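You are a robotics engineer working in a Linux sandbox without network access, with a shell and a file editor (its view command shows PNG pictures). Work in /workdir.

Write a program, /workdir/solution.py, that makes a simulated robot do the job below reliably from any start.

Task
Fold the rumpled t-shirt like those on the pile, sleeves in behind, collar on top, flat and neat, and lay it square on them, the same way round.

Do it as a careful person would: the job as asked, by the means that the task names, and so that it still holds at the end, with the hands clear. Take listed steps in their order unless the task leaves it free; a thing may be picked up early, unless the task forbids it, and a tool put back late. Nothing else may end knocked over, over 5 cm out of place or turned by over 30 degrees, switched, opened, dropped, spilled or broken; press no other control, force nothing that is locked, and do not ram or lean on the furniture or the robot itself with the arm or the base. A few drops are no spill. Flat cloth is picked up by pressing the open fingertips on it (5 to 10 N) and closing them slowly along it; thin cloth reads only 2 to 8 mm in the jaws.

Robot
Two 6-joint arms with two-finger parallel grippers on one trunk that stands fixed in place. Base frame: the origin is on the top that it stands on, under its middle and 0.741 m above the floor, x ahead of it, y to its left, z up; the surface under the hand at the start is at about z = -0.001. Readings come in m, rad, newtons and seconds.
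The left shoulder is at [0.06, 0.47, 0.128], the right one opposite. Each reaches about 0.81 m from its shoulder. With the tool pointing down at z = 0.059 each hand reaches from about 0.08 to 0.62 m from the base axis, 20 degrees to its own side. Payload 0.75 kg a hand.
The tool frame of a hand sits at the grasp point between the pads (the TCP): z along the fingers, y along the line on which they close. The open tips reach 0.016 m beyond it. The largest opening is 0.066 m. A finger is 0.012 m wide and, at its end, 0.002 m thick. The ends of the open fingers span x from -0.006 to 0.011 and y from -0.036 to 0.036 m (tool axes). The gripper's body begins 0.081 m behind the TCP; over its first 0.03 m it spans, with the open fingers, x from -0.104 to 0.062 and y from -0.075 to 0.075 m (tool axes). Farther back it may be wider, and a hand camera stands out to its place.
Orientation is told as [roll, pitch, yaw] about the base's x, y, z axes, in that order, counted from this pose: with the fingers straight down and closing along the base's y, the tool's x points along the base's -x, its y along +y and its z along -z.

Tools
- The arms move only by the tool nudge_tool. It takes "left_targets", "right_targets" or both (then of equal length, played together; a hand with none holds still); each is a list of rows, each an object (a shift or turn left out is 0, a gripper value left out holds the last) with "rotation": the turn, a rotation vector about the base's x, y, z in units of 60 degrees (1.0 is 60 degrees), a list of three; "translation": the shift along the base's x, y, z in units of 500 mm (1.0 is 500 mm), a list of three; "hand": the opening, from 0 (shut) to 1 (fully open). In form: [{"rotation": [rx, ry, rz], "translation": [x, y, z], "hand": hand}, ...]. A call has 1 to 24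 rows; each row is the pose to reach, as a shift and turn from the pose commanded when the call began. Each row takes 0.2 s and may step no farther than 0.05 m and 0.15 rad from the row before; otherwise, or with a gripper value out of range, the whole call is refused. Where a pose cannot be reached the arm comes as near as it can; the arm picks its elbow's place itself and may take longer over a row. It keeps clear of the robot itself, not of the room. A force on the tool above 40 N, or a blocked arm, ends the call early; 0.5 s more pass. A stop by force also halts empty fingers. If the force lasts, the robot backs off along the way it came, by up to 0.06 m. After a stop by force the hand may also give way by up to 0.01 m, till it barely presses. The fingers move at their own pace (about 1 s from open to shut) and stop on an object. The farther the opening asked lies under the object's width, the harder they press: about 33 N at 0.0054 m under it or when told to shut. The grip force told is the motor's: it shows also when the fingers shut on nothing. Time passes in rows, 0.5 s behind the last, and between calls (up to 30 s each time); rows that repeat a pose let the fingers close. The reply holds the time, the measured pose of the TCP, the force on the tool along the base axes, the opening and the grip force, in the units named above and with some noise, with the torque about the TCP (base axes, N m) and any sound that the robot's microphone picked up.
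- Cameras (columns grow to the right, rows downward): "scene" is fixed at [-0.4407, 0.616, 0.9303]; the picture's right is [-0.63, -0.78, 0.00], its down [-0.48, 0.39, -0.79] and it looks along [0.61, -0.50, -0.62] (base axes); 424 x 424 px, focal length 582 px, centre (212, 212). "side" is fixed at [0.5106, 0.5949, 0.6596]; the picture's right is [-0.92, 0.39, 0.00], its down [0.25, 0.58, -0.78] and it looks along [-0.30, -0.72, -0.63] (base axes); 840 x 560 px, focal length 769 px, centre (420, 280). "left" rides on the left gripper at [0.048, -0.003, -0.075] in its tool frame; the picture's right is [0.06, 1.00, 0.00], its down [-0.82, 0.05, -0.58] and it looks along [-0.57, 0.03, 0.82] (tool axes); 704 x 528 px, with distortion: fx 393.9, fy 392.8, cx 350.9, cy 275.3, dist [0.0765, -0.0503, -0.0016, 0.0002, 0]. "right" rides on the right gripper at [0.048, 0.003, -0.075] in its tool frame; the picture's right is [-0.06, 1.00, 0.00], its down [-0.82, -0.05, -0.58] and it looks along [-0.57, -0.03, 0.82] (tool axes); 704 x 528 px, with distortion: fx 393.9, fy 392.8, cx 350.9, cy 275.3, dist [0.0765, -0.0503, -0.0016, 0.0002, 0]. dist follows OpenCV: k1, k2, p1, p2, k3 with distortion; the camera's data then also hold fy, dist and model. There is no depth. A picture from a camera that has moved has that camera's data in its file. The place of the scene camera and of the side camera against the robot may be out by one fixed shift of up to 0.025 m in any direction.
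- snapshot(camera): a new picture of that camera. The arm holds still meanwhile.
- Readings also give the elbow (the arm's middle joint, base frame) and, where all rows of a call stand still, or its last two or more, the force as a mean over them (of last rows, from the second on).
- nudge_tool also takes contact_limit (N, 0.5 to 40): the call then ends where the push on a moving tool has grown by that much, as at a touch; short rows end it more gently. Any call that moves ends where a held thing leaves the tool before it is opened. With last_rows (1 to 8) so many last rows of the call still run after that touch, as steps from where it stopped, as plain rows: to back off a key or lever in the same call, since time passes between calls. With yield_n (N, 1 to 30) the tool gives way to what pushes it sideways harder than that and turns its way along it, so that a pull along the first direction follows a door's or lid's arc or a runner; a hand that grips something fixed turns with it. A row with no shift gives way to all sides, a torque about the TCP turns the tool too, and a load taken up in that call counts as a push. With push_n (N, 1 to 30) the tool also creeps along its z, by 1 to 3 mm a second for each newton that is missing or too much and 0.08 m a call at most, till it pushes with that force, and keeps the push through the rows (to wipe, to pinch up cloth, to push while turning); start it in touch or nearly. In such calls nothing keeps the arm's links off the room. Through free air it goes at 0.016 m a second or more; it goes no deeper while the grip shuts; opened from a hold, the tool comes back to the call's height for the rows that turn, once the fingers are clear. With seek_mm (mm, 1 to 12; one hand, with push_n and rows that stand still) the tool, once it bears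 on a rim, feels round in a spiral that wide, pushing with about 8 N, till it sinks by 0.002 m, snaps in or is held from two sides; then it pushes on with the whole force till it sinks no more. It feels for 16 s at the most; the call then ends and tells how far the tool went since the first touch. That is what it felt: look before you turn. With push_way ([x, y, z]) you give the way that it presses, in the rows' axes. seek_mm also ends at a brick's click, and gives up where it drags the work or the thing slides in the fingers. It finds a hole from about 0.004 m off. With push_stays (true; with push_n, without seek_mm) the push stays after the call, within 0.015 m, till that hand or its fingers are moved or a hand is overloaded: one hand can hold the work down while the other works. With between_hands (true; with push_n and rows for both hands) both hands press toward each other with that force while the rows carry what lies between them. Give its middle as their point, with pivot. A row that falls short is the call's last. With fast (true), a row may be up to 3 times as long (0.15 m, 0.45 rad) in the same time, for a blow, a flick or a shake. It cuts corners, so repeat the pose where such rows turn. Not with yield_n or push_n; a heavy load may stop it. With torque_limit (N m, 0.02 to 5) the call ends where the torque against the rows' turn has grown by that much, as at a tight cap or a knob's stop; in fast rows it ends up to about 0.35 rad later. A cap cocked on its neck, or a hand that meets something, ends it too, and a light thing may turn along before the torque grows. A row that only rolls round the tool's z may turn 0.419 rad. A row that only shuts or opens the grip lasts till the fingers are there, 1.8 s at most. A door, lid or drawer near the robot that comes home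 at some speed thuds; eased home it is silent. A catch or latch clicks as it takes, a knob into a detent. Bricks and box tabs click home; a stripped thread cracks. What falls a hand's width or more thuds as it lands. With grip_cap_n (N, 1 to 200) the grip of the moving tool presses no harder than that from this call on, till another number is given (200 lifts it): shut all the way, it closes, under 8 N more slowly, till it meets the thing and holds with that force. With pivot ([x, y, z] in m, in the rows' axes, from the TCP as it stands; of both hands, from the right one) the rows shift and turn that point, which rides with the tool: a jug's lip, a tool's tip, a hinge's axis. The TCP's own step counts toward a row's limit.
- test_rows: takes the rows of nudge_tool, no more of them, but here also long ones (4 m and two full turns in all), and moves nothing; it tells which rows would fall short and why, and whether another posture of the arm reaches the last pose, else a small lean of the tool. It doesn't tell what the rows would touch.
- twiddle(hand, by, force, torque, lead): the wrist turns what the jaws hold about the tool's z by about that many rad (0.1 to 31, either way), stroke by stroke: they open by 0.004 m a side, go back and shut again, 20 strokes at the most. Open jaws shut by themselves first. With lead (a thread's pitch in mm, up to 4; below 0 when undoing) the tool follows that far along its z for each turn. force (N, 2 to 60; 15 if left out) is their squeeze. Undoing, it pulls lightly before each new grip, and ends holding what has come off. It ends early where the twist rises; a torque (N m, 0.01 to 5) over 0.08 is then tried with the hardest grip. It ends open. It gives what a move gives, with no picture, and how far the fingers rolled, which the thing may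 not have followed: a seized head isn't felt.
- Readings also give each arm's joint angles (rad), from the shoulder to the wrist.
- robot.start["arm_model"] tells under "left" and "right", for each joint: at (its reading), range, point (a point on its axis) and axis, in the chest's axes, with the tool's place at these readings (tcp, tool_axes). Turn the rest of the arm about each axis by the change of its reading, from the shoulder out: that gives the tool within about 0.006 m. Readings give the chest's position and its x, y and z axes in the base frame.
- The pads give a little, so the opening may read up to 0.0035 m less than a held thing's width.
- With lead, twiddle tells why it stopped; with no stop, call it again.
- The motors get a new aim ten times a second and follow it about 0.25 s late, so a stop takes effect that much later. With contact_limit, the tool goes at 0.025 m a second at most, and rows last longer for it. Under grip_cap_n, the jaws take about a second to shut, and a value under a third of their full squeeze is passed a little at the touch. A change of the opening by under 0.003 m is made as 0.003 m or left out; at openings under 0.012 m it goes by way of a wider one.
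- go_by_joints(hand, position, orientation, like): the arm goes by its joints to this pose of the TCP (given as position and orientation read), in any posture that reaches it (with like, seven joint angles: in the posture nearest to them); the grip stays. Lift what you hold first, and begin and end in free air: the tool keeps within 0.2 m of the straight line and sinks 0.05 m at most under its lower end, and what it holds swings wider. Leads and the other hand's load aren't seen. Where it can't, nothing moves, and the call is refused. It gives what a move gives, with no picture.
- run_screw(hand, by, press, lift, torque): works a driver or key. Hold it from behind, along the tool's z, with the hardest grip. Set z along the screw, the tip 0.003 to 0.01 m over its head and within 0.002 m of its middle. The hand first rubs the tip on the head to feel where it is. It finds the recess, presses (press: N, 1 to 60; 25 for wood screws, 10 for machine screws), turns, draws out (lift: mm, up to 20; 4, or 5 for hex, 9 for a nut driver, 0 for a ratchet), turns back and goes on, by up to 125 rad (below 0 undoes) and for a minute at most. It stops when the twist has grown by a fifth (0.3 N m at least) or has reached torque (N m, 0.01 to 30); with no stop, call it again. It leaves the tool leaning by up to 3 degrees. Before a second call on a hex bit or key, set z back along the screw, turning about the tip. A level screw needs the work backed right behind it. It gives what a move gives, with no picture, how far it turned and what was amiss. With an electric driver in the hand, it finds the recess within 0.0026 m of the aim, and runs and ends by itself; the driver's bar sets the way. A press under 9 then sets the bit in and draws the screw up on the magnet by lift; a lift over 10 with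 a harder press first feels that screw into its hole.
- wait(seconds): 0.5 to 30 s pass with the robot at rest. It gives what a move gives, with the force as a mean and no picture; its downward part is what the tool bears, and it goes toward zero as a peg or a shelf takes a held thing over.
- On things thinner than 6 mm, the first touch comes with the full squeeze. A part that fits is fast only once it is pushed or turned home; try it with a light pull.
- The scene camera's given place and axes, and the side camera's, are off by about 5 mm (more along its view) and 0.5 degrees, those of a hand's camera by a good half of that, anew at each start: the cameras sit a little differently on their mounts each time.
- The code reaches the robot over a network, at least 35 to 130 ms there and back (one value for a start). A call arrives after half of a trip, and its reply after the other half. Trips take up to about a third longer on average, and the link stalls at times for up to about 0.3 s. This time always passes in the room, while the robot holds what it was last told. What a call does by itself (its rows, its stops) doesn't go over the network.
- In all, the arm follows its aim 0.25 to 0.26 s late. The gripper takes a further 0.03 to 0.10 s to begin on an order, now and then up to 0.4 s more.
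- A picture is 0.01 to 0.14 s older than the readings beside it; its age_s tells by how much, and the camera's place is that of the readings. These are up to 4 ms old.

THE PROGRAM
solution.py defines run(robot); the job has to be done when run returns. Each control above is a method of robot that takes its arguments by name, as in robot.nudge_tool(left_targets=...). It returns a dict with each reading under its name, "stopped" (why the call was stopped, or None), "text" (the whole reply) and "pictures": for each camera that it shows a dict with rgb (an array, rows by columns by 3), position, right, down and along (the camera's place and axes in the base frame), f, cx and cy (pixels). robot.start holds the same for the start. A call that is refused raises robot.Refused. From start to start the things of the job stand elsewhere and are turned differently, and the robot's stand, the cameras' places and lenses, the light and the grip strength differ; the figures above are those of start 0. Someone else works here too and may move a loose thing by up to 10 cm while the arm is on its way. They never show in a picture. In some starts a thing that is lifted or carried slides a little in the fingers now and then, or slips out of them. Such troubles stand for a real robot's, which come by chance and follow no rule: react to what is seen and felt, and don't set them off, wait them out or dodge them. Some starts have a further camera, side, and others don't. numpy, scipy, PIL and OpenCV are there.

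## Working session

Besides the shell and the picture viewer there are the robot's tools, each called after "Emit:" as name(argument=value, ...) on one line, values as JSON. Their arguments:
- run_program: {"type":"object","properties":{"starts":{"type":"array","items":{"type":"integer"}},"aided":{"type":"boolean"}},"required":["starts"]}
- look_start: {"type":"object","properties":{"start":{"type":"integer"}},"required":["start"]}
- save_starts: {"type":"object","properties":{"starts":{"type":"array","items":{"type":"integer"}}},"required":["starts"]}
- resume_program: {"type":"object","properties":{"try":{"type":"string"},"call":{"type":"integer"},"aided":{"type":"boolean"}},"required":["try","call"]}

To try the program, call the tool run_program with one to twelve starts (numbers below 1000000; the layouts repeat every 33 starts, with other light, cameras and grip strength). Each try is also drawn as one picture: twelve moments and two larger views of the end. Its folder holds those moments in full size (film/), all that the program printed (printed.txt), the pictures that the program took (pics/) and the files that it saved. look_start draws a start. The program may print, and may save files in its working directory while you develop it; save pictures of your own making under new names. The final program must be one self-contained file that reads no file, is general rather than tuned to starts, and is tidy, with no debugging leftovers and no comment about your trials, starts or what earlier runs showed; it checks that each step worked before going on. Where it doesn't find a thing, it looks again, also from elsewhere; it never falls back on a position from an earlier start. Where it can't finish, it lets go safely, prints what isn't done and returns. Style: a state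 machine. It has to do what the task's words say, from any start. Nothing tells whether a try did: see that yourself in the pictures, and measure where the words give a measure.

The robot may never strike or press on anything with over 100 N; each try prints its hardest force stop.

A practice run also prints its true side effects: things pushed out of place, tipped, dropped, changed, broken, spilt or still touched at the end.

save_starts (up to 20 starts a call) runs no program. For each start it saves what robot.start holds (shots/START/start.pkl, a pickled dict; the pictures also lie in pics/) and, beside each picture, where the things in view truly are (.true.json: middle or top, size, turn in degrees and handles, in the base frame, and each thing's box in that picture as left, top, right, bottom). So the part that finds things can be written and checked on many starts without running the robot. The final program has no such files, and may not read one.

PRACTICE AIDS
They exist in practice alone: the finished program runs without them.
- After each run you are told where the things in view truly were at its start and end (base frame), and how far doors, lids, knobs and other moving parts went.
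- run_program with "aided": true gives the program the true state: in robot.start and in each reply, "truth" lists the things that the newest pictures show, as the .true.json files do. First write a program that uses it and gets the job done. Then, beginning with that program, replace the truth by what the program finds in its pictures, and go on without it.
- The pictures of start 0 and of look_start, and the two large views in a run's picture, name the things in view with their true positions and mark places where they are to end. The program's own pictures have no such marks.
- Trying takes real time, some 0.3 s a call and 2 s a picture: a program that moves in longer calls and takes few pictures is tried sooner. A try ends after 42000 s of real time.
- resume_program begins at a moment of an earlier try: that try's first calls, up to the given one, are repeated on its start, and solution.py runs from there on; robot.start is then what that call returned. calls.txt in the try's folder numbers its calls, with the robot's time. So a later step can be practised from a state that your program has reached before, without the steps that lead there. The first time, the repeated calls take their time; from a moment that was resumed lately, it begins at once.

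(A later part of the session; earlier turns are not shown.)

Emit:
run_program(starts=[0,1,2,3,4,7,9,13,14,20,24,31], aided=true)

```text
start 0: the program ran to its end; ended at 808 s after 410 calls; force stops 0; side effects: none; picture: runs/040_start0/film.png
truly, at the start (base frame, m): red t-shirt middle [0.285, 0.187, 0.021], its own corners (two of the hem, then the upper outer ends) [[0.239, 0.157, 0.002], [0.288, 0.194, 0.001], [0.327, 0.131, 0.0], [0.225, 0.295, 0.001]], the middle of its top edge [0.325, 0.229, 0.001], 21% lying open; folded red t-shirt middle [0.16, -0.212, 0.03], turned -112.0 degrees; folded red t-shirt middle [0.17, -0.215, 0.009], turned -115.0 degrees
truly, at the end (base frame, m): red t-shirt middle [0.287, 0.165, 0.008], its own corners (two of the hem, then the upper outer ends) [[0.277, 0.325, 0.006], [0.168, 0.133, 0.014], [0.291, 0.196, 0.014], [0.344, 0.346, 0.018]], the middle of its top edge [0.17, 0.197, 0.001], 39% lying open; folded red t-shirt middle [0.16, -0.212, 0.03], turned -112.0 degrees; folded red t-shirt middle [0.17, -0.215, 0.009], turned -115.0 degrees
Not done

start 1: the program ran to its end; ended at 397 s after 226 calls; force stops 0; side effects: none; picture: runs/040_start1/film.png
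truly, at the start (base frame, m): red t-shirt middle [0.187, 0.11, 0.013], its own corners (two of the hem, then the upper outer ends) [[0.157, 0.064, -0.006], [0.187, 0.117, -0.007], [0.248, 0.076, -0.008], [0.088, 0.184, -0.007]], the middle of its top edge [0.207, 0.164, -0.007], 22% lying open; folded red t-shirt middle [0.301, -0.235, 0.022], turned -109.0 degrees; folded red t-shirt middle [0.309, -0.229, 0.001], turned -111.0 degrees
truly, at the end (base frame, m): red t-shirt middle [0.298, -0.225, 0.049], its own corners (two of the hem, then the upper outer ends) [[0.409, -0.202, 0.04], [0.367, -0.28, 0.039], [0.286, -0.232, 0.034], [0.309, -0.204, 0.034]], the middle of its top edge [0.403, -0.276, 0.039], 26% lying open; folded red t-shirt middle [0.299, -0.232, 0.022], turned -109.0 degrees; folded red t-shirt middle [0.308, -0.227, 0.001], turned -112.0 degrees

start 2: the program ran to its end; ended at 338 s after 173 calls; force stops 0; side effects: team shirt on the floor; picture: runs/040_start2/film.png
truly, at the start (base frame, m): red t-shirt middle [0.007, -0.163, 0.013], its own corners (two of the hem, then the upper outer ends) [[0.062, -0.164, -0.006], [0.0, -0.166, -0.007], [0.004, -0.093, -0.008], [-0.004, -0.286, -0.007]], the middle of its top edge [-0.05, -0.175, -0.007], 22% lying open; cleaner bottle middle [0.452, 0.783, 0.038], turned 75.0 degrees
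truly, at the end (base frame, m): red t-shirt middle [0.276, -0.098, -0.727], its own corners (two of the hem, then the upper outer ends) [[0.219, -0.152, -0.748], [0.291, 0.09, -0.747], [0.316, 0.081, -0.733], [0.232, -0.334, -0.742]], the middle of its top edge [0.218, -0.136, -0.729], 27% lying open; folded red t-shirt middle [0.156, 0.15, 0.022], turned 65.0 degrees; folded red t-shirt middle [0.147, 0.155, 0.001], turned 63.0 degrees
CRASH

start 3: the program ran to its end; ended at 411 s after 229 calls; force stops 0; side effects: none; picture: runs/040_start3/film.png
truly, at the start (base frame, m): red t-shirt middle [0.182, -0.033, 0.014], its own corners (two of the hem, then the upper outer ends) [[0.231, -0.007, -0.004], [0.179, -0.039, -0.006], [0.146, 0.027, -0.006], [0.232, -0.146, -0.006]], the middle of its top edge [0.138, -0.071, -0.006], 22% lying open; folded red t-shirt middle [0.319, 0.276, 0.024], turned 62.0 degrees; folded red t-shirt middle [0.31, 0.272, 0.003], turned 59.0 degrees
truly, at the end (base frame, m): red t-shirt middle [0.32, 0.262, 0.052], its own corners (two of the hem, then the upper outer ends) [[0.225, 0.283, 0.046], [0.263, 0.328, 0.043], [0.334, 0.27, 0.035], [0.328, 0.281, 0.057]], the middle of its top edge [0.233, 0.318, 0.042], 24% lying open; folded red t-shirt middle [0.321, 0.261, 0.024], turned 60.0 degrees; folded red t-shirt middle [0.312, 0.258, 0.003], turned 57.0 degrees

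start 4: the program ran to its end; ended at 479 s after 253 calls; force stops 0; side effects: none; picture: runs/040_start4/film.png
truly, at the start (base frame, m): red t-shirt middle [0.176, -0.145, 0.014], its own corners (two of the hem, then the upper outer ends) [[0.219, -0.11, -0.005], [0.174, -0.152, -0.006], [0.129, -0.094, -0.007], [0.247, -0.246, -0.006]], the middle of its top edge [0.14, -0.191, -0.006], 22% lying open; folded red t-shirt middle [0.075, 0.208, 0.023], turned 104.0 degrees
truly, at the end (base frame, m): red t-shirt middle [0.083, 0.199, 0.052], its own corners (two of the hem, then the upper outer ends) [[0.008, 0.128, 0.051], [0.013, 0.213, 0.052], [0.113, 0.229, 0.041], [0.06, 0.211, 0.053]], the middle of its top edge [-0.028, 0.173, 0.034], 24% lying open; folded red t-shirt middle [0.078, 0.206, 0.023], turned 103.0 degrees; folded red t-shirt middle [0.069, 0.201, 0.002], turned 100.0 degrees

start 7: the program ran to its end; ended at 402 s after 236 calls; force stops 0; side effects: none; picture: runs/040_start7/film.png
truly, at the start (base frame, m): red t-shirt middle [0.144, -0.255, 0.013], its own corners (two of the hem, then the upper outer ends) [[0.188, -0.221, -0.005], [0.142, -0.262, -0.007], [0.098, -0.202, -0.007], [0.213, -0.357, -0.007]], the middle of its top edge [0.108, -0.3, -0.006], 22% lying open; folded red t-shirt middle [0.202, 0.177, 0.023], turned 69.0 degrees; folded red t-shirt middle [0.193, 0.172, 0.002], turned 66.0 degrees
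truly, at the end (base frame, m): red t-shirt middle [0.205, 0.169, 0.052], its own corners (two of the hem, then the upper outer ends) [[0.124, 0.171, 0.054], [0.152, 0.218, 0.059], [0.229, 0.219, 0.035], [0.165, 0.196, 0.052]], the middle of its top edge [0.108, 0.23, 0.036], 25% lying open; folded red t-shirt middle [0.203, 0.174, 0.023], turned 68.0 degrees; folded red t-shirt middle [0.195, 0.169, 0.002], turned 65.0 degrees

start 9: the program ran to its end; ended at 784 s after 400 calls; force stops 0; side effects: none; picture: runs/040_start9/film.png
truly, at the start (base frame, m): red t-shirt middle [0.259, 0.078, 0.018], its own corners (two of the hem, then the upper outer ends) [[0.206, 0.06, 0.0], [0.263, 0.083, -0.002], [0.284, 0.012, -0.002], [0.227, 0.197, -0.002]], the middle of its top edge [0.308, 0.107, -0.002], 22% lying open; folded red t-shirt middle [0.279, -0.26, 0.028], turned -80.0 degrees; folded red t-shirt middle [0.29, -0.248, 0.007], turned -83.0 degrees
truly, at the end (base frame, m): red t-shirt middle [0.251, 0.071, 0.006], its own corners (two of the hem, then the upper outer ends) [[0.156, 0.15, 0.007], [0.174, -0.061, 0.013], [0.223, -0.102, 0.015], [0.236, 0.064, 0.009]], the middle of its top edge [0.125, 0.078, 0.004], 41% lying open; folded red t-shirt middle [0.279, -0.26, 0.028], turned -80.0 degrees; folded red t-shirt middle [0.29, -0.248, 0.007], turned -83.0 degrees
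Not done

start 13: the program ran to its end; ended at 772 s after 412 calls; force stops 0; side effects: none; picture: runs/040_start13/film.png
truly, at the start (base frame, m): red t-shirt middle [0.165, -0.119, 0.019], its own corners (two of the hem, then the upper outer ends) [[0.22, -0.125, 0.0], [0.158, -0.122, -0.001], [0.168, -0.049, -0.002], [0.143, -0.24, -0.001]], the middle of its top edge [0.107, -0.125, -0.001], 22% lying open; folded red t-shirt middle [0.133, 0.17, 0.028], turned 99.0 degrees; folded red t-shirt middle [0.122, 0.16, 0.007], turned 97.0 degrees
truly, at the end (base frame, m): red t-shirt middle [0.13, 0.17, 0.056], its own corners (two of the hem, then the upper outer ends) [[0.055, 0.106, 0.042], [0.046, 0.182, 0.06], [0.136, 0.225, 0.044], [0.1, 0.173, 0.053]], the middle of its top edge [0.028, 0.157, 0.046], 24% lying open; folded red t-shirt middle [0.133, 0.177, 0.028], turned 98.0 degrees; folded red t-shirt middle [0.122, 0.165, 0.007], turned 95.0 degrees
Not done

start 14: the program ran to its end; ended at 912 s after 422 calls; force stops 0; side effects: none; picture: runs/040_start14/film.png
truly, at the start (base frame, m): red t-shirt middle [0.291, -0.051, 0.013], its own corners (two of the hem, then the upper outer ends) [[0.346, -0.053, -0.006], [0.284, -0.054, -0.007], [0.29, 0.019, -0.008], [0.276, -0.173, -0.007]], the middle of its top edge [0.234, -0.06, -0.007], 22% lying open; folded red t-shirt middle [0.248, 0.25, 0.022], turned 69.0 degrees; folded red t-shirt middle [0.238, 0.249, 0.001], turned 66.0 degrees
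truly, at the end (base frame, m): red t-shirt middle [0.255, -0.272, 0.004], its own corners (two of the hem, then the upper outer ends) [[0.392, -0.261, 0.0], [0.241, -0.059, -0.007], [0.17, -0.109, -0.008], [0.366, -0.508, -0.001]], the middle of its top edge [0.299, -0.327, -0.008], 43% lying open; folded red t-shirt middle [0.248, 0.251, 0.022], turned 68.0 degrees; folded red t-shirt middle [0.238, 0.249, 0.001], turned 65.0 degrees
Not done

start 20: the program ran to its end; ended at 453 s after 235 calls; force stops 0; side effects: none; picture: runs/040_start20/film.png
truly, at the start (base frame, m): red t-shirt middle [0.178, -0.006, 0.012], its own corners (two of the hem, then the upper outer ends) [[0.234, 0.0, -0.007], [0.173, -0.011, -0.008], [0.167, 0.063, -0.008], [0.183, -0.129, -0.008]], the middle of its top edge [0.124, -0.025, -0.008], 22% lying open; folded red t-shirt middle [0.23, 0.214, 0.022], turned 50.0 degrees; folded red t-shirt middle [0.22, 0.212, 0.001], turned 48.0 degrees
truly, at the end (base frame, m): red t-shirt middle [0.235, 0.213, 0.05], its own corners (two of the hem, then the upper outer ends) [[0.139, 0.247, 0.047], [0.174, 0.278, 0.045], [0.253, 0.2, 0.033], [0.22, 0.236, 0.053]], the middle of its top edge [0.152, 0.291, 0.038], 23% lying open; folded red t-shirt middle [0.231, 0.214, 0.022], turned 49.0 degrees; folded red t-shirt middle [0.222, 0.213, 0.001], turned 46.0 degrees

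start 24: the program ran to its end; ended at 464 s after 231 calls; force stops 0; side effects: none; picture: runs/040_start24/film.png
truly, at the start (base frame, m): red t-shirt middle [0.171, 0.014, 0.012], its own corners (two of the hem, then the upper outer ends) [[0.22, 0.04, -0.007], [0.167, 0.008, -0.008], [0.135, 0.074, -0.009], [0.22, -0.099, -0.008]], the middle of its top edge [0.127, -0.023, -0.008], 22% lying open; folded red t-shirt middle [0.096, 0.253, 0.022], turned 91.0 degrees; folded red t-shirt middle [0.084, 0.246, 0.0], turned 89.0 degrees
truly, at the end (base frame, m): red t-shirt middle [0.097, 0.254, 0.05], its own corners (two of the hem, then the upper outer ends) [[-0.005, 0.239, 0.042], [0.025, 0.309, 0.058], [0.108, 0.261, 0.036], [0.126, 0.217, 0.033]], the middle of its top edge [-0.008, 0.265, 0.035], 24% lying open; folded red t-shirt middle [0.104, 0.245, 0.022], turned 88.0 degrees; folded red t-shirt middle [0.093, 0.241, 0.0], turned 85.0 degrees

start 31: the program ran to its end; ended at 660 s after 392 calls; force stops 0; side effects: none; picture: runs/040_start31/film.png
truly, at the start (base frame, m): red t-shirt middle [0.184, -0.171, 0.019], its own corners (two of the hem, then the upper outer ends) [[0.24, -0.166, 0.0], [0.179, -0.176, -0.001], [0.174, -0.102, -0.001], [0.188, -0.294, -0.001]], the middle of its top edge [0.129, -0.189, -0.001], 22% lying open; cleaner bottle middle [0.494, 0.831, 0.045], turned 83.0 degrees; suede brush middle [0.419, 0.87, 0.014], turned 173.0 degrees
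truly, at the end (base frame, m): red t-shirt middle [0.216, -0.302, 0.008], its own corners (two of the hem, then the upper outer ends) [[0.299, -0.122, -0.001], [0.098, -0.099, 0.006], [0.151, -0.274, 0.015], [0.366, -0.4, 0.006]], the middle of its top edge [0.206, -0.513, 0.012], 52% lying open; folded red t-shirt middle [0.316, 0.055, 0.029], turned 84.0 degrees; folded red t-shirt middle [0.306, 0.053, 0.008], turned 82.0 degrees
Not done
```

```bash
cd /workdir && ls && wc -l src/*.py
```

```text
__pycache__
dev
pics
runs
shots
solution.py
src
start0
  256 src/a_base.py
  294 src/b_vision.py
  149 src/c_motion.py
  181 src/d_hands.py
   90 src/dev.py
  123 src/e_look.py
  181 src/f_shirt.py
  134 src/g_place.py
  111 src/h_tracks.py
  288 src/i_job.py
 1807 total
```

```bash
cd /workdir && cat src/i_job.py
```

```text
# ---------------------------------------------------------------- the job

MAX_MOVES = 45
BOWS = (0.0, 0.07, 0.14)
CREASE = 0.088


class Memory:
    """What is known of the shirt from the last moves."""

    def __init__(self):
        self.ends = None        # two spots about which it lies
        self.held = []          # where the hands let go of its corners, the leading corner first
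        self.lead_sleeve = 1    # the sleeve that the leading corner is taken for: 1 if on the left, seen from the front
        self.spreads = 0        # moves with both hands since it was last hung up
        self.collar_way = None  # the direction of the collar, once it is doubled
        self.relays = 0
        self.tugs = 0
        self.folded_sides = []


class Job(Eyes):
    """The state machine. Each state returns the next one, or None at the end."""

    def __init__(self, robot):
        super().__init__(robot)
        self.memory = Memory()
        self.sites = self.sight = self.match = self.fold = None
        self.side = 1
        self.moves = self.hangs = self.misses = 0
        self.doubted = False
        self.chance = np.random.default_rng(0)

    def work(self):
        state = self.find_things
        state = DEV.first_state(self) or state  #DEV
        while state is not None:
            DEV.log('STATE', state.__name__)  #DEV
            try:
                state = state()
            except Trouble as trouble:
                DEV.log('TROUBLE', trouble)  #DEV
                self.moves += 1
                state = self.recover
            if self.moves > MAX_MOVES or DEV.enough(self):
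                print("Not done")
                return

    # -------- states that look

    def find_things(self):
        views = self.survey()
        if self.room.pile is None:
            raise Trouble("the pile is not to be seen")
        self.rate_sites()
        self.memory.ends = Sight(views, self.room).ends()
        return self.inspect

    def rate_sites(self):
        self.sites = Sites(self.arms, self.room)
        # The hands never change sides, so the way that the pile's collar points settles who takes which side.
        self.side = 1 if self.room.pile.up[0] < 0 else -1

    def inspect(self):
        memory = self.memory
        ends, memory.ends = memory.ends or self.find_shirt(), None
        self.sight = self.look(ends, 0.005 + 0.004 * len(memory.folded_sides))
        memory.ends = self.sight.ends()
        DEV.mark(self, 'inspect', self.sight.views, job=DEV.job(self))  #DEV
        return self.judge

    def judge(self):
        if self.memory.collar_way is None:
            return self.judge_open
        self.fold = Folded(self.sight, self.memory.collar_way)
        self.memory.collar_way = self.fold.frame.up
        return self.judge_sides if self.memory.folded_sides else self.judge_half

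    def judge_open(self):
        memory, match = self.memory, Match(self.sight)
        self.match = match
        DEV.log('match', round(match.score * 1e4), round(match.lead * 1e4), round(match.cover, 2), round(match.spill, 3), match.face_up, [s is not None for s in match.sleeves + match.waist])  #DEV
        if match.spill < 0.03 and match.cover > 0.42 and all(grip is not None for grip in match.waist):
            return self.halve if match.face_up else self.turn_round
        return self.spread if memory.held and memory.spreads < 3 else self.hang

    def judge_half(self):
        fold, memory = self.fold, self.memory
        collar = [fold.length_at(s * 0.045) for s in (1, -1)]
        sleeves = [(s * fold.u).max() for s in (1, -1)]
        DEV.log('half', np.array([fold.width, *collar, *sleeves]))  #DEV
        if abs(fold.width - 2 * ARMPIT[0]) > 0.03 or max(collar) > PACKET_LENGTH + 0.022:
            return self.start_over
        if min(collar) < PACKET_LENGTH - (0.028 if memory.tugs else 0.018) or min(sleeves) < fold.width / 2 + 0.015:
            return self.relay if memory.relays < 2 else self.start_over
        if min(sleeves) < (0.222, 0.21, 0.2, 0.0)[memory.tugs]:
            return self.tug
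        return self.fold_side

    def judge_sides(self):
        fold, sides = self.fold, self.memory.folded_sides
        edges = np.array([[fold.edge_at(s, v) for v in (0.03, 0.07, 0.11, 0.15, 0.18)] for s in (1, -1)])
        DEV.log('sides', np.array([fold.width, fold.length]), *edges)  #DEV
        if len(sides) == 1:
            return self.fold_side if 0.21 < fold.width < 0.28 else self.start_over
        return self.stack if abs(edges.max(1).sum() - PACKET_WIDTH) < 0.03 else self.start_over

    def check_pile(self):
        views = self.look_at_pile()
        DEV.mark(self, 'end', views, job=DEV.job(self))  #DEV
        return None

    # -------- states that move the shirt

    def start_over(self):
        self.memory = Memory()
        return self.hang

    def hang(self):
        """Lift the shirt by the corner that looks most like a sleeve's tip."""
        sight, luck = self.sight, 0.004 * min(self.hangs, 3)
        self.hangs += 1
        return self.hang_by(sorted(sight.corners, key=lambda corner: luck * self.chance.random() + min(
            sight.flap_bend(corner), 0.0003 * (corner.angle - 60))), 1)

    def hang_by(self, corners, sleeve):
        for corner in corners[:4]:
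            site = self.perform(({arm: hanging(corner, self.sight.centre, site, bow)[0]}, site, cost + 3 * bow)
                                for bow in BOWS[:2] for arm in self.arms
                                for site, cost in self.sites.for_strip(arm.side, -self.side * sleeve))
            if site:
                self.memory = Memory()
                self.memory.ends, self.memory.held = [site(0, 0.12), site(0, 0.37)], [site.origin]
                self.memory.lead_sleeve = sleeve
                return self.inspect
        raise Trouble("no corner of the shirt is in reach")

    def spread(self):
        """Stretch the shirt between the leading corner and a far one."""
        memory, sight = self.memory, self.sight
        lead = sight.corner_near(memory.held[0], 0.06)
        if lead is None:
            return self.hang
        collar_side = memory.lead_sleeve * across(unit(sight.centre - lead.tip))
        others = [c for c in sight.corners if norm(c.tip - lead.tip) > 0.36
                  and all(norm(c.tip - place) > 0.05 for place in memory.held)]

        def promise(corner):
            beside_collar = len(memory.held) == 1 and (corner.tip - lead.tip) @ collar_side > 0
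            return min(norm(corner.tip - lead.tip), 0.45) - 0.001 * corner.angle + 0.02 * beside_collar

        for other in sorted(others, key=promise, reverse=True)[:2]:
            if self.spread_by([lead, other][::memory.lead_sleeve], np.clip(norm(lead.grip - other.grip) + 0.015, 0.4, 0.48)):
                return self.inspect
        return self.hang

    def spread_by(self, sleeves, width):
        """Lay the shirt by the corners taken for its left and its right sleeve, as seen from the front."""
        corners, memory = sleeves[::-self.side], self.memory
        site = self.perform((dict(zip(self.arms, spreading(corners, width, self.sight.centre, site, self.side, bow))),
                             site, cost + 3 * bow) for bow in BOWS for site, cost in self.sites.for_spread(self.side))
        if site:
            memory.held = [site(s * (width / 2 + 0.01), 0) for s in (-memory.lead_sleeve, memory.lead_sleeve)]
            memory.ends = [site(s * 0.12, 0.12) for s in (1, -1)]
            memory.spreads += 1
        return site

    def turn_round(self):
        """The shirt lies open, but on its face or the wrong way round: take it by the sleeves that show."""
        sleeves = self.match.sleeves[::1 if self.match.face_up else -1]
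        if all(sleeves) and self.memory.spreads < 5 and self.spread_by(sleeves, SPAN):
            return self.inspect
        for corner, sleeve in zip(sleeves, (1, -1)):
            if corner:
                return self.hang_by([corner] + self.sight.corners, sleeve)
        return self.hang

    def halve(self):
        return self.double(np.array(self.match.waist[::-self.side]), 0.0) or self.turn_round

    def relay(self):
        """Let the doubled shirt hang once more, so that its collar and sleeves fall out."""
        self.memory.relays += 1
        grips = np.array([self.fold.frame(s * self.side * (self.fold.width / 2 - 0.014), 0.01) for s in (1, -1)])
        return self.double(grips, -0.2) or self.start_over

    def double(self, grips, tilt):
        site = self.perform((dict(zip(self.arms, halving(grips, tilt, site, self.side, bow))), site, cost + 3 * bow)
                            for bow in BOWS for site, cost in self.folding_sites(self.sites))
        if site is None:
            return None
        self.memory.collar_way, self.memory.tugs = site.up, 0
        self.memory.ends = [site(s * 0.12, 0.11) for s in (1, -1)]
        return self.inspect

    @lru_cache(None)
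    def folding_sites(self, sites):
        """The sites for folding, rated also by how well the packet can be taken from there to the pile."""
        rated = []
        for site, cost in sites.for_folding(self.side):
            holds = stacking(Frame(site(0, -0.015), site.up), PACKET_LENGTH, self.room.pile, self.side, 0.3, 0.03)
            rated.append((site, cost + 0.25 * min(effort(self.plan(dict(zip(self.arms, holds)))), 20)))
        return sorted(rated, key=lambda entry: entry[1])

    def tug(self):
        self.memory.tugs += 1
        return self.inspect if self.perform([(dict(zip(self.arms, tugging(self.fold, self.side))), True, 0)]) else self.judge_half

    def fold_side(self):
        fold, done = self.fold, self.memory.folded_sides
        if done:
            sides, crease = [-done[0]], PACKET_WIDTH - 0.005 - np.mean([fold.edge_at(done[0], v) for v in (0.05, 0.1, 0.15)])
        else:
            sides, crease = (1, -1), CREASE
        side = self.perform(({arm: side_folding(fold, side, crease, len(done) + 1)[0]}, side, 0)
                            for side in sides for arm in self.arms)
        if side is None:
            return self.start_over
        done.append(side)
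        self.memory.ends = [fold.frame(*spot) for spot in (((side * 0.05, 0.11), (-side * 0.13, 0.11)),
                                                          ((-side * 0.03, 0.04), (-side * 0.03, 0.18)))[len(done) - 1]]
        return self.inspect

    def stack(self):
        pile = find_pile(self.look_at_pile(), self.room.pile.top, self.room.pile)
        if pile is None:
            raise Trouble("the pile is not to be seen")
        self.room.pile = pile
        options = ((dict(zip(self.arms, stacking(self.fold.frame, self.fold.length, pile, self.side, tilt, bow))),
                    True, 3 * bow + 8 * (0.3 - tilt)) for tilt in (0.3, 0.15, 0.0) for bow in BOWS)
        return self.check_pile if self.perform(options, opening=0.03) else self.start_over

    def recover(self):
        """Put down what is still held, and look for the shirt anew."""
        self.let_go(self.arms)
        self.rest(self.arms)
        return self.inspect if self.sites else self.find_things

    # -------- one move

    def perform(self, options, opening=0.02):
        """Do the easiest of some (holds, result, cost). Returns its result, or None if none is in reach."""
        plan, result, least = None, None, np.inf
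        for holds, outcome, cost in options:
            candidate = self.plan(holds) if cost + 0.3 < least else None
            if cost + effort(candidate) < least:
                plan, result, least = candidate, outcome, cost + effort(candidate)
        DEV.plan(plan, least)  #DEV
        if plan is None:
            return None
        arms = [reach.arm for reach in plan]
        self.hover(plan)
        self.doubted = not all([self.still_lies(self.sight, reach) for reach in plan]) and not self.doubted
        if self.doubted:
            raise Trouble("the shirt has been moved")
        if not self.pinch(plan):
            raise Trouble("a pinch caught no cloth")
        if not self.carry(plan):
            self.memory = Memory()
            self.set_down(arms)
            raise Trouble("the cloth slipped, or an arm was stopped")
        self.let_go(arms, opening)
        self.rest(self.arms)
        self.moves += 1
        return result

    def set_down(self, arms):
        """Lay the shirt on the table with a hand that still has it."""
        holding = [arm for arm in arms if self.holding([arm]) and arm.pose[0][2] > 0.06]
        if not holding:
            return
        arm = holding[0]
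        self.let_go([self.other(arm)])
        self.rest([self.other(arm)])
        for site, _ in self.sites.for_strip(arm.side, -self.side):
            backwards = spaced([(*site(0, v), z) for v, z, _ in stroke(DIAGONAL - 0.01, 0.04, 0)[:SETTLING_ROWS - 2:-1]])
            plan = self.plan({arm: Hold(heading(site.up), backwards)})
            if plan:
                self.travel({arm: plan[0].joints[-1]}, hand=0.0)
                self.play({arm: [(q, 0.0) for q in plan[0].joints[:0:-1]]})
                self.memory.ends, self.memory.held = [site(0, 0.12), site(0, 0.37)], [site.origin]
                self.memory.lead_sleeve = -self.side * arm.side
                return


@DEV.guard  #DEV
def run(robot):
    Job(robot).work()
```

```bash
cd /workdir && cat src/a_base.py src/c_motion.py
```

```text
from functools import lru_cache

import cv2
import numpy as np
from scipy import ndimage
from scipy.optimize import least_squares
from scipy.spatial.transform import Rotation

cv2.setNumThreads(1)

# ---------------------------------------------------------------- geometry

UP = np.array([0.0, 0.0, 1.0])


def rot_about(k, angle):
    matrix = np.zeros(np.shape(angle) + (3, 3))
    i, j = (k + 1) % 3, (k + 2) % 3
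    matrix[..., k, k] = 1
    matrix[..., i, i] = matrix[..., j, j] = np.cos(angle)
    matrix[..., j, i] = np.sin(angle)
    matrix[..., i, j] = -matrix[..., j, i]
    return matrix


def rot_x(angle):
    return rot_about(0, angle)


def rot_y(angle):
    return rot_about(1, angle)


def rot_z(angle):
    return rot_about(2, angle)


def rot(vector):
    return Rotation.from_rotvec(vector).as_matrix()


def rotvec(matrix):
    return Rotation.from_matrix(matrix).as_rotvec()


def norm(v):
    return np.sqrt(np.einsum("...i,...i", v, v))


def unit(v):
    v = np.asarray(v, float)
    return v / (norm(v)[..., None] + 1e-12)


def heading(v):
    return np.arctan2(v[..., 1], v[..., 0])


def way(angle):
    return np.stack([np.cos(angle), np.sin(angle)], -1)


def across(v):
    return np.stack([-v[..., 1], v[..., 0]], -1)


def wrap(angle):
    return (angle + np.pi) % (2 * np.pi) - np.pi


def at(xy, z):
    xy = np.asarray(xy, float)
    return np.stack(np.broadcast_arrays(xy[..., 0], xy[..., 1], z), -1)


def tool_axes(yaw, lean=0.0):
    """Fingers down, closing across `yaw`, their tips swung towards `yaw` by `lean`."""
    return rot_z(yaw) @ rot_y(np.pi - lean)


class Frame:
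    """A place and a direction on the table, or arrays of them."""

    def __init__(self, origin, up):
        self.origin, self.up = np.asarray(origin, float), np.asarray(up, float)

    def __call__(self, u, v):
        return self.origin + np.asarray(u)[..., None] * across(self.up) + np.asarray(v)[..., None] * self.up

    def __getitem__(self, k):
        return Frame(self.origin[k], self.up[k])

    def local(self, xy):
        return (xy - self.origin) @ np.array([across(self.up), self.up]).T


# ---------------------------------------------------------------- the arms

UPPER_ARM, FOREARM, HAND, UPPER_ARM_BEND = 0.3059, 0.3, 0.1998, 0.1958
JOINT_LOW = np.array([-2.96, -1.73, 0.12, -2.0, 0.12, -2.9])
JOINT_HIGH = np.array([2.96, 1.16, 3.0, 2.0, 2.1, 2.9])
TIP = 0.016
FULL_REACH = 0.598
PUSH_DEPTH = 0.004
FULL_OPENING = 0.066
CAMERA_PLACE = np.array([0.048, 0.0, -0.075])
CAMERA_TILT = 0.61
ROW_STEP, ROW_TURN, MAX_ROWS = 0.048, 0.145, 24
# Spheres (x, y, z, radius) in tool axes that wrap the hand.
HAND_SPHERES = np.array([
    [0, 0, -0.035, 0.022], [0, 0.048, -0.1, 0.036], [0, -0.048, -0.1, 0.036],
    [-0.082, 0, -0.108, 0.038], [0.045, 0, -0.085, 0.022], [0, 0, -0.15, 0.04],
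    [0, 0, -0.2, 0.04]])
ARM_RADII = np.r_[HAND_SPHERES[:, 3], np.full(6, 0.036)]


def pose_of(reply, name):
    turn = Rotation.from_euler("xyz", reply[name + "_orientation"]).as_matrix()
    return np.array(reply[name + "_position"], float), turn @ tool_axes(0.0)


class Arm:
    """One arm. Joints and poses are the true ones: the readings plus the fitted offsets."""

    def __init__(self, name, side):
        self.name, self.side = name, side
        self.shoulder = np.array([0.06, 0.47 * side, 0.128])
        self.offsets = np.zeros(6)
        self.mount = np.zeros(6)
        self.joints = None
        self.commanded = None
        self.anchored = False
        self.hand = 1.0

    def read_joints(self, reply):
        q, s = reply[self.name + "_joint angles"], -self.side
        return np.array([s * q[0], q[1], q[3], s * q[4], q[5], s * q[6]])

    def links(self, q):
        waist, upper, bend, twist, tilt, roll = np.moveaxis(q, -1, 0)
        elbow = self.shoulder + UPPER_ARM * (rot_z(waist) @ rot_y(upper + UPPER_ARM_BEND))[..., 2]
        forearm = rot_z(waist) @ rot_y(upper + bend)
        return elbow, elbow + FOREARM * forearm[..., 2], forearm @ rot_z(twist) @ rot_y(tilt) @ rot_z(roll)

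    def forward(self, q):
        _, wrist, axes = self.links(q)
        return wrist + HAND * axes[..., 2], axes

    def solve(self, place, axes):
        """The joints for poses of the tool, and which of the poses are in reach."""
        wrist = place - HAND * axes[..., 2] - self.shoulder
        reach = np.clip(norm(wrist), 0.12, FULL_REACH)
        waist, slope = heading(wrist), np.arctan2(norm(wrist[..., :2]), wrist[..., 2])
        gap = UPPER_ARM ** 2 - FOREARM ** 2
        upper = slope - np.arccos((reach ** 2 + gap) / (2 * UPPER_ARM * reach)) - UPPER_ARM_BEND
        fore = slope + np.arccos((reach ** 2 - gap) / (2 * FOREARM * reach))
        m = rot_y(-fore) @ rot_z(-waist) @ axes
        q = np.stack([waist, upper, fore - upper, np.arctan2(m[..., 1, 2], m[..., 0, 2]),
                      np.arccos(np.clip(m[..., 2, 2], -1, 1)), np.arctan2(m[..., 2, 1], -m[..., 2, 0])], -1)
        return q, (reach == norm(wrist)) & (q > JOINT_LOW).all(-1) & (q < JOINT_HIGH).all(-1)

    def inverse(self, place, axes):
        q, reached = self.solve(place, axes)
        return q if reached else None

    def spheres(self, q):
        elbow, wrist, axes = self.links(q)
        hand = wrist[..., None, :] + (HAND_SPHERES[:, :3] + HAND * UP) @ np.swapaxes(axes, -1, -2)
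        forearm = elbow[..., None, :] + np.linspace(0, 0.85, 6)[:, None] * (wrist - elbow)[..., None, :]
        return np.concatenate([hand, forearm], -2)

    def bearing(self, xy):
        return heading(np.asarray(xy)[..., :2] - self.shoulder[:2])

    @property
    def pose(self):
        return self.forward(self.joints)


class Rig:
    """Both arms behind the robot's controls."""

    def __init__(self, robot):
        self.robot, self.reply = robot, robot.start
        self.left, self.right = Arm("left", 1), Arm("right", -1)
        self.arms = (self.left, self.right)
        for arm in self.arms:
            self.adopt_reading(arm)

    def adopt_reading(self, arm):
        arm.commanded = pose_of(self.reply, arm.name)
        arm.joints = arm.read_joints(self.reply) + arm.offsets

    def anchor(self, arm):
        """Command the present pose absolutely, so that the base of the relative rows is known."""
        place, axes = arm.commanded
        angles = Rotation.from_matrix(axes @ tool_axes(0.0).T).as_euler("xyz")
        try:
            self.reply = self.robot.go_by_joints(hand=arm.name, position=place.tolist(), orientation=angles.tolist())
        except self.robot.Refused:
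            return
        arm.anchored = True

    def measured(self, arm):
        return arm.forward(arm.read_joints(self.reply) + arm.offsets)

    def opening(self, arm):
        return self.reply[arm.name + "_opening"]

    def play(self, paths, fast=False, **options):
        """Run rows of (joints, opening) for each arm. Tells whether they ran to their end."""
        scale = 3.0 if fast else 1.0
        rows = {arm: [] for arm in paths}
        last = {arm: arm.commanded for arm in paths}
        for step in zip(*paths.values()):
            goals = {arm: arm.forward(q - arm.offsets) for arm, (q, _) in zip(paths, step)}
            shifts = {arm: (p - last[arm][0], rotvec(r @ last[arm][1].T)) for arm, (p, r) in goals.items()}
            parts = 1 + int(max(max(norm(d) / 0.0495, norm(t) / 0.149) for d, t in shifts.values()) / scale)
            for arm, (_, hand) in zip(paths, step):
                (p, r), (d, t) = last[arm], shifts[arm]
                rows[arm] += [(p + f * d, rot(f * t) @ r, hand) for f in np.arange(1, parts + 1) / parts]
            last = goals
        if fast:
            options["fast"] = True
        for end in reversed(range(len(next(iter(rows.values()))), 0, -MAX_ROWS)):
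            batch = {arm: rows[arm][max(end - MAX_ROWS, 0):end] for arm in rows}
            targets = {arm.name + "_targets": [
                {"translation": ((p - arm.commanded[0]) / 0.5).tolist(),
                 "rotation": (rotvec(r @ arm.commanded[1].T) / np.radians(60)).tolist(),
                 "hand": float(hand)} for p, r, hand in batch[arm]] for arm in batch}
            self.reply = self.robot.nudge_tool(**targets, **options)
            for arm in batch:
                arm.commanded, arm.hand = batch[arm][-1][:2], batch[arm][-1][2]
            DEV.call(self, batch, options)  #DEV
            if self.reply["stopped"]:
                for arm in batch:
                    self.adopt_reading(arm)
                return False
        for arm in paths:
            arm.joints = paths[arm][-1][0]
            if "push_n" in options:
                self.follow_creep(arm)
        return True

    def follow_creep(self, arm):
        """A push leaves the commanded pose a little under the surface that it met."""
        place, axes = arm.commanded
        place = at(place, pose_of(self.reply, arm.name)[0][2] - PUSH_DEPTH)
        arm.commanded, arm.anchored = (place, axes), False
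        arm.joints = arm.solve(place, axes)[0] + arm.offsets

    def snapshot(self, arm):
        picture = self.robot.snapshot(camera=arm.name)["pictures"][arm.name]
        return View(picture, arm, arm.read_joints(self.reply))


# ---------------------------------------------------------------- the room

POST_FOOT, POST_FOOT_HEIGHT, POST_POLE = 0.05, 0.12, 0.018
PLATE_FRONT, PLATE_INNER, PLATE_HEIGHT, TURRET = 0.168, 0.36, 0.008, 0.07
PILE_HEIGHT = 0.04


class Trouble(Exception):
    """A step cannot be done from here."""


class Room:
    """What the hands have to keep clear of, as far as it is known."""

    def __init__(self):
        self.table = -0.005
        self.edges = []
        self.walls = []
        self.pile = None

    def on_table(self, xy):
        return np.min([offset - xy @ normal for normal, offset in self.edges], 0)

    def off_plates(self, xy):
        excess = np.stack([abs(xy[..., 0]) - PLATE_FRONT, PLATE_INNER - abs(xy[..., 1])], -1)
        return norm(np.maximum(excess, 0)) + np.minimum(excess.max(-1), 0)

    def off_turrets(self, xy):
        return np.hypot(xy[..., 0] - 0.06, abs(xy[..., 1]) - 0.47) - TURRET

    def free(self, xy):
        """How far places on the table are from its edges and from all that stands on it."""
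        gaps = [self.on_table(xy), self.off_plates(xy), norm(xy) - POST_FOOT]
        return np.min(gaps + ([self.pile.outside(xy)] if self.pile else []), 0)

    def clearance(self, arm, q):
        return self.gap_to(arm.spheres(q))

    def gap_to(self, centres):
        xy, z = centres[..., :2], centres[..., 2]
        blocks = [(norm(xy) - POST_FOOT, POST_FOOT_HEIGHT), (self.off_turrets(xy), 0.16)]
        sunk = np.where(np.arange(len(ARM_RADII)) == 0, 0.02, 0.0)
        if self.pile is not None:
            blocks.append((self.pile.outside(xy), self.pile.top - sunk))
        gaps = [np.hypot(np.maximum(beside, 0), np.maximum(z - top, 0)) for beside, top in blocks]
        # The arms pass the post only on its front side.
        gaps += [np.hypot(np.maximum(xy[..., 0], 0), xy[..., 1]) - POST_POLE, z - self.table + 0.01 + sunk]
        gaps += [offset - xy @ normal - 0.01 for normal, offset in self.walls]
        return (np.min(gaps, 0) - ARM_RADII).min(-1)


def gap_between(a, b):
    """The least gap between two arms' spheres."""
    squares = (a * a).sum(-1)[..., None] + (b * b).sum(-1)[..., None, :] - 2 * a @ np.swapaxes(b, -1, -2)
    return (np.sqrt(abs(squares)) - ARM_RADII[:, None] - ARM_RADII).min((-1, -2))


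def eye_joints(arm, eye, target, top):
    """Joints that put the hand camera at `eye`, facing `target`, the picture's top towards `top`."""
    along = unit(np.asarray(target) - eye)
    right = unit(np.cross(along, at(way(top), 0)))
    axes = np.stack([np.cross(right, along), right, along], 1) @ rot_y(CAMERA_TILT)
    return arm.inverse(eye - axes @ CAMERA_PLACE, axes)


class Mover(Rig):
    """Moves of the empty hands."""

    def __init__(self, robot):
        super().__init__(robot)
        self.room = Room()

    def other(self, arm):
        return self.left if arm is self.right else self.right

    def rest_joints(self, arm):
        place = np.array([0.27, 0.38 * arm.side, 0.24])
        return arm.inverse(place, tool_axes(arm.bearing(place)))

    def sweep(self, start, goal):
        """Postures on the straight way through joint space."""
        shares = np.linspace(0, 1, 9)
        count = 1
        for arm in goal:
            poses = [arm.forward(start[arm] + f * (goal[arm] - start[arm])) for f in shares]
            for (p, r), (p2, r2) in zip(poses, poses[1:]):
                count = max(count, 8 * norm(p2 - p) / ROW_STEP, 8 * norm(rotvec(r2 @ r.T)) / ROW_TURN)
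        count = int(np.ceil(count))
        return [{arm: start[arm] + k / count * (goal[arm] - start[arm]) for arm in goal} for k in range(1, count + 1)]

    def margin(self, posture):
        """The least gap of the moving arms to the room and to each other."""
        left, right = (posture.get(arm, arm.joints) for arm in self.arms)
        return min(gap_between(self.left.spheres(left), self.right.spheres(right)),
                   *(self.room.clearance(arm, q) for arm, q in posture.items()))

    def travel(self, goal, hand=1.0):
        """Go to these joints through free air, by way of the rest posture if need be."""
        start = {arm: arm.joints for arm in goal}
        floor = {arm: min(arm.pose[0][2], arm.forward(goal[arm])[0][2], 0.12) - 0.02 for arm in goal}

        def safety(path):
            return min(min(self.margin(step), *(arm.forward(q)[0][2] - floor[arm] for arm, q in step.items()))
                       for step in path)

        needed = min(safety([start, goal]), 0.01) - 0.003
        path = self.sweep(start, goal)
        for share in (0.3, 0.6, 1.0):
            if safety(path) >= needed:
                break
            middle = {arm: (1 - share) * (start[arm] + goal[arm]) / 2 + share * self.rest_joints(arm) for arm in goal}
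            for arm in goal:
                middle[arm][5] = (start[arm][5] + goal[arm][5]) / 2
            path = max(path, self.sweep(start, middle) + self.sweep(middle, goal), key=safety)
        if not self.play({arm: [(step[arm], hand) for step in path] for arm in goal}):
            raise Trouble("an arm was stopped on its way")

    def rest(self, arms):
        goal = {arm: self.rest_joints(arm) for arm in arms if norm(arm.joints - self.rest_joints(arm)) > 0.1}
        if goal:
            self.travel(goal)
        for arm in arms:
            if not arm.anchored:
                self.anchor(arm)

    def touch_table(self, arm, xy):
        """Set the shut fingertips lightly on the table. Returns the joints' readings there."""
        axes = tool_axes(arm.bearing(xy))
        above, near = (arm.inverse(at(xy, self.room.table + z), axes) for z in (0.14, TIP + 0.022))
        self.travel({arm: above}, hand=0.0)
        self.play({arm: [(near, 0.0)]})
        self.play({arm: [(near, 0.0)] * 16}, push_n=4)
        joints = arm.read_joints(self.reply)
        self.play({arm: [(above, 0.0)]})
        return joints

    def vantage(self, arm, xy, height, turn):
        """Joints for a view of `xy` from as nearly above as can be; `turn` is the picture's top
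        counted from the arm's own direction."""
        bearing = arm.bearing(xy)
        for back in np.arange(0, 0.4, 0.04):
            eye = at(xy - back * way(bearing), height)
            for top in turn + np.array([0, 0.3, -0.3]):
                q = eye_joints(arm, eye, at(xy, 0), bearing + top)
                if q is not None and q[4] > 0.3 and self.room.clearance(arm, q) > 0.025:
                    return q
        return None
```

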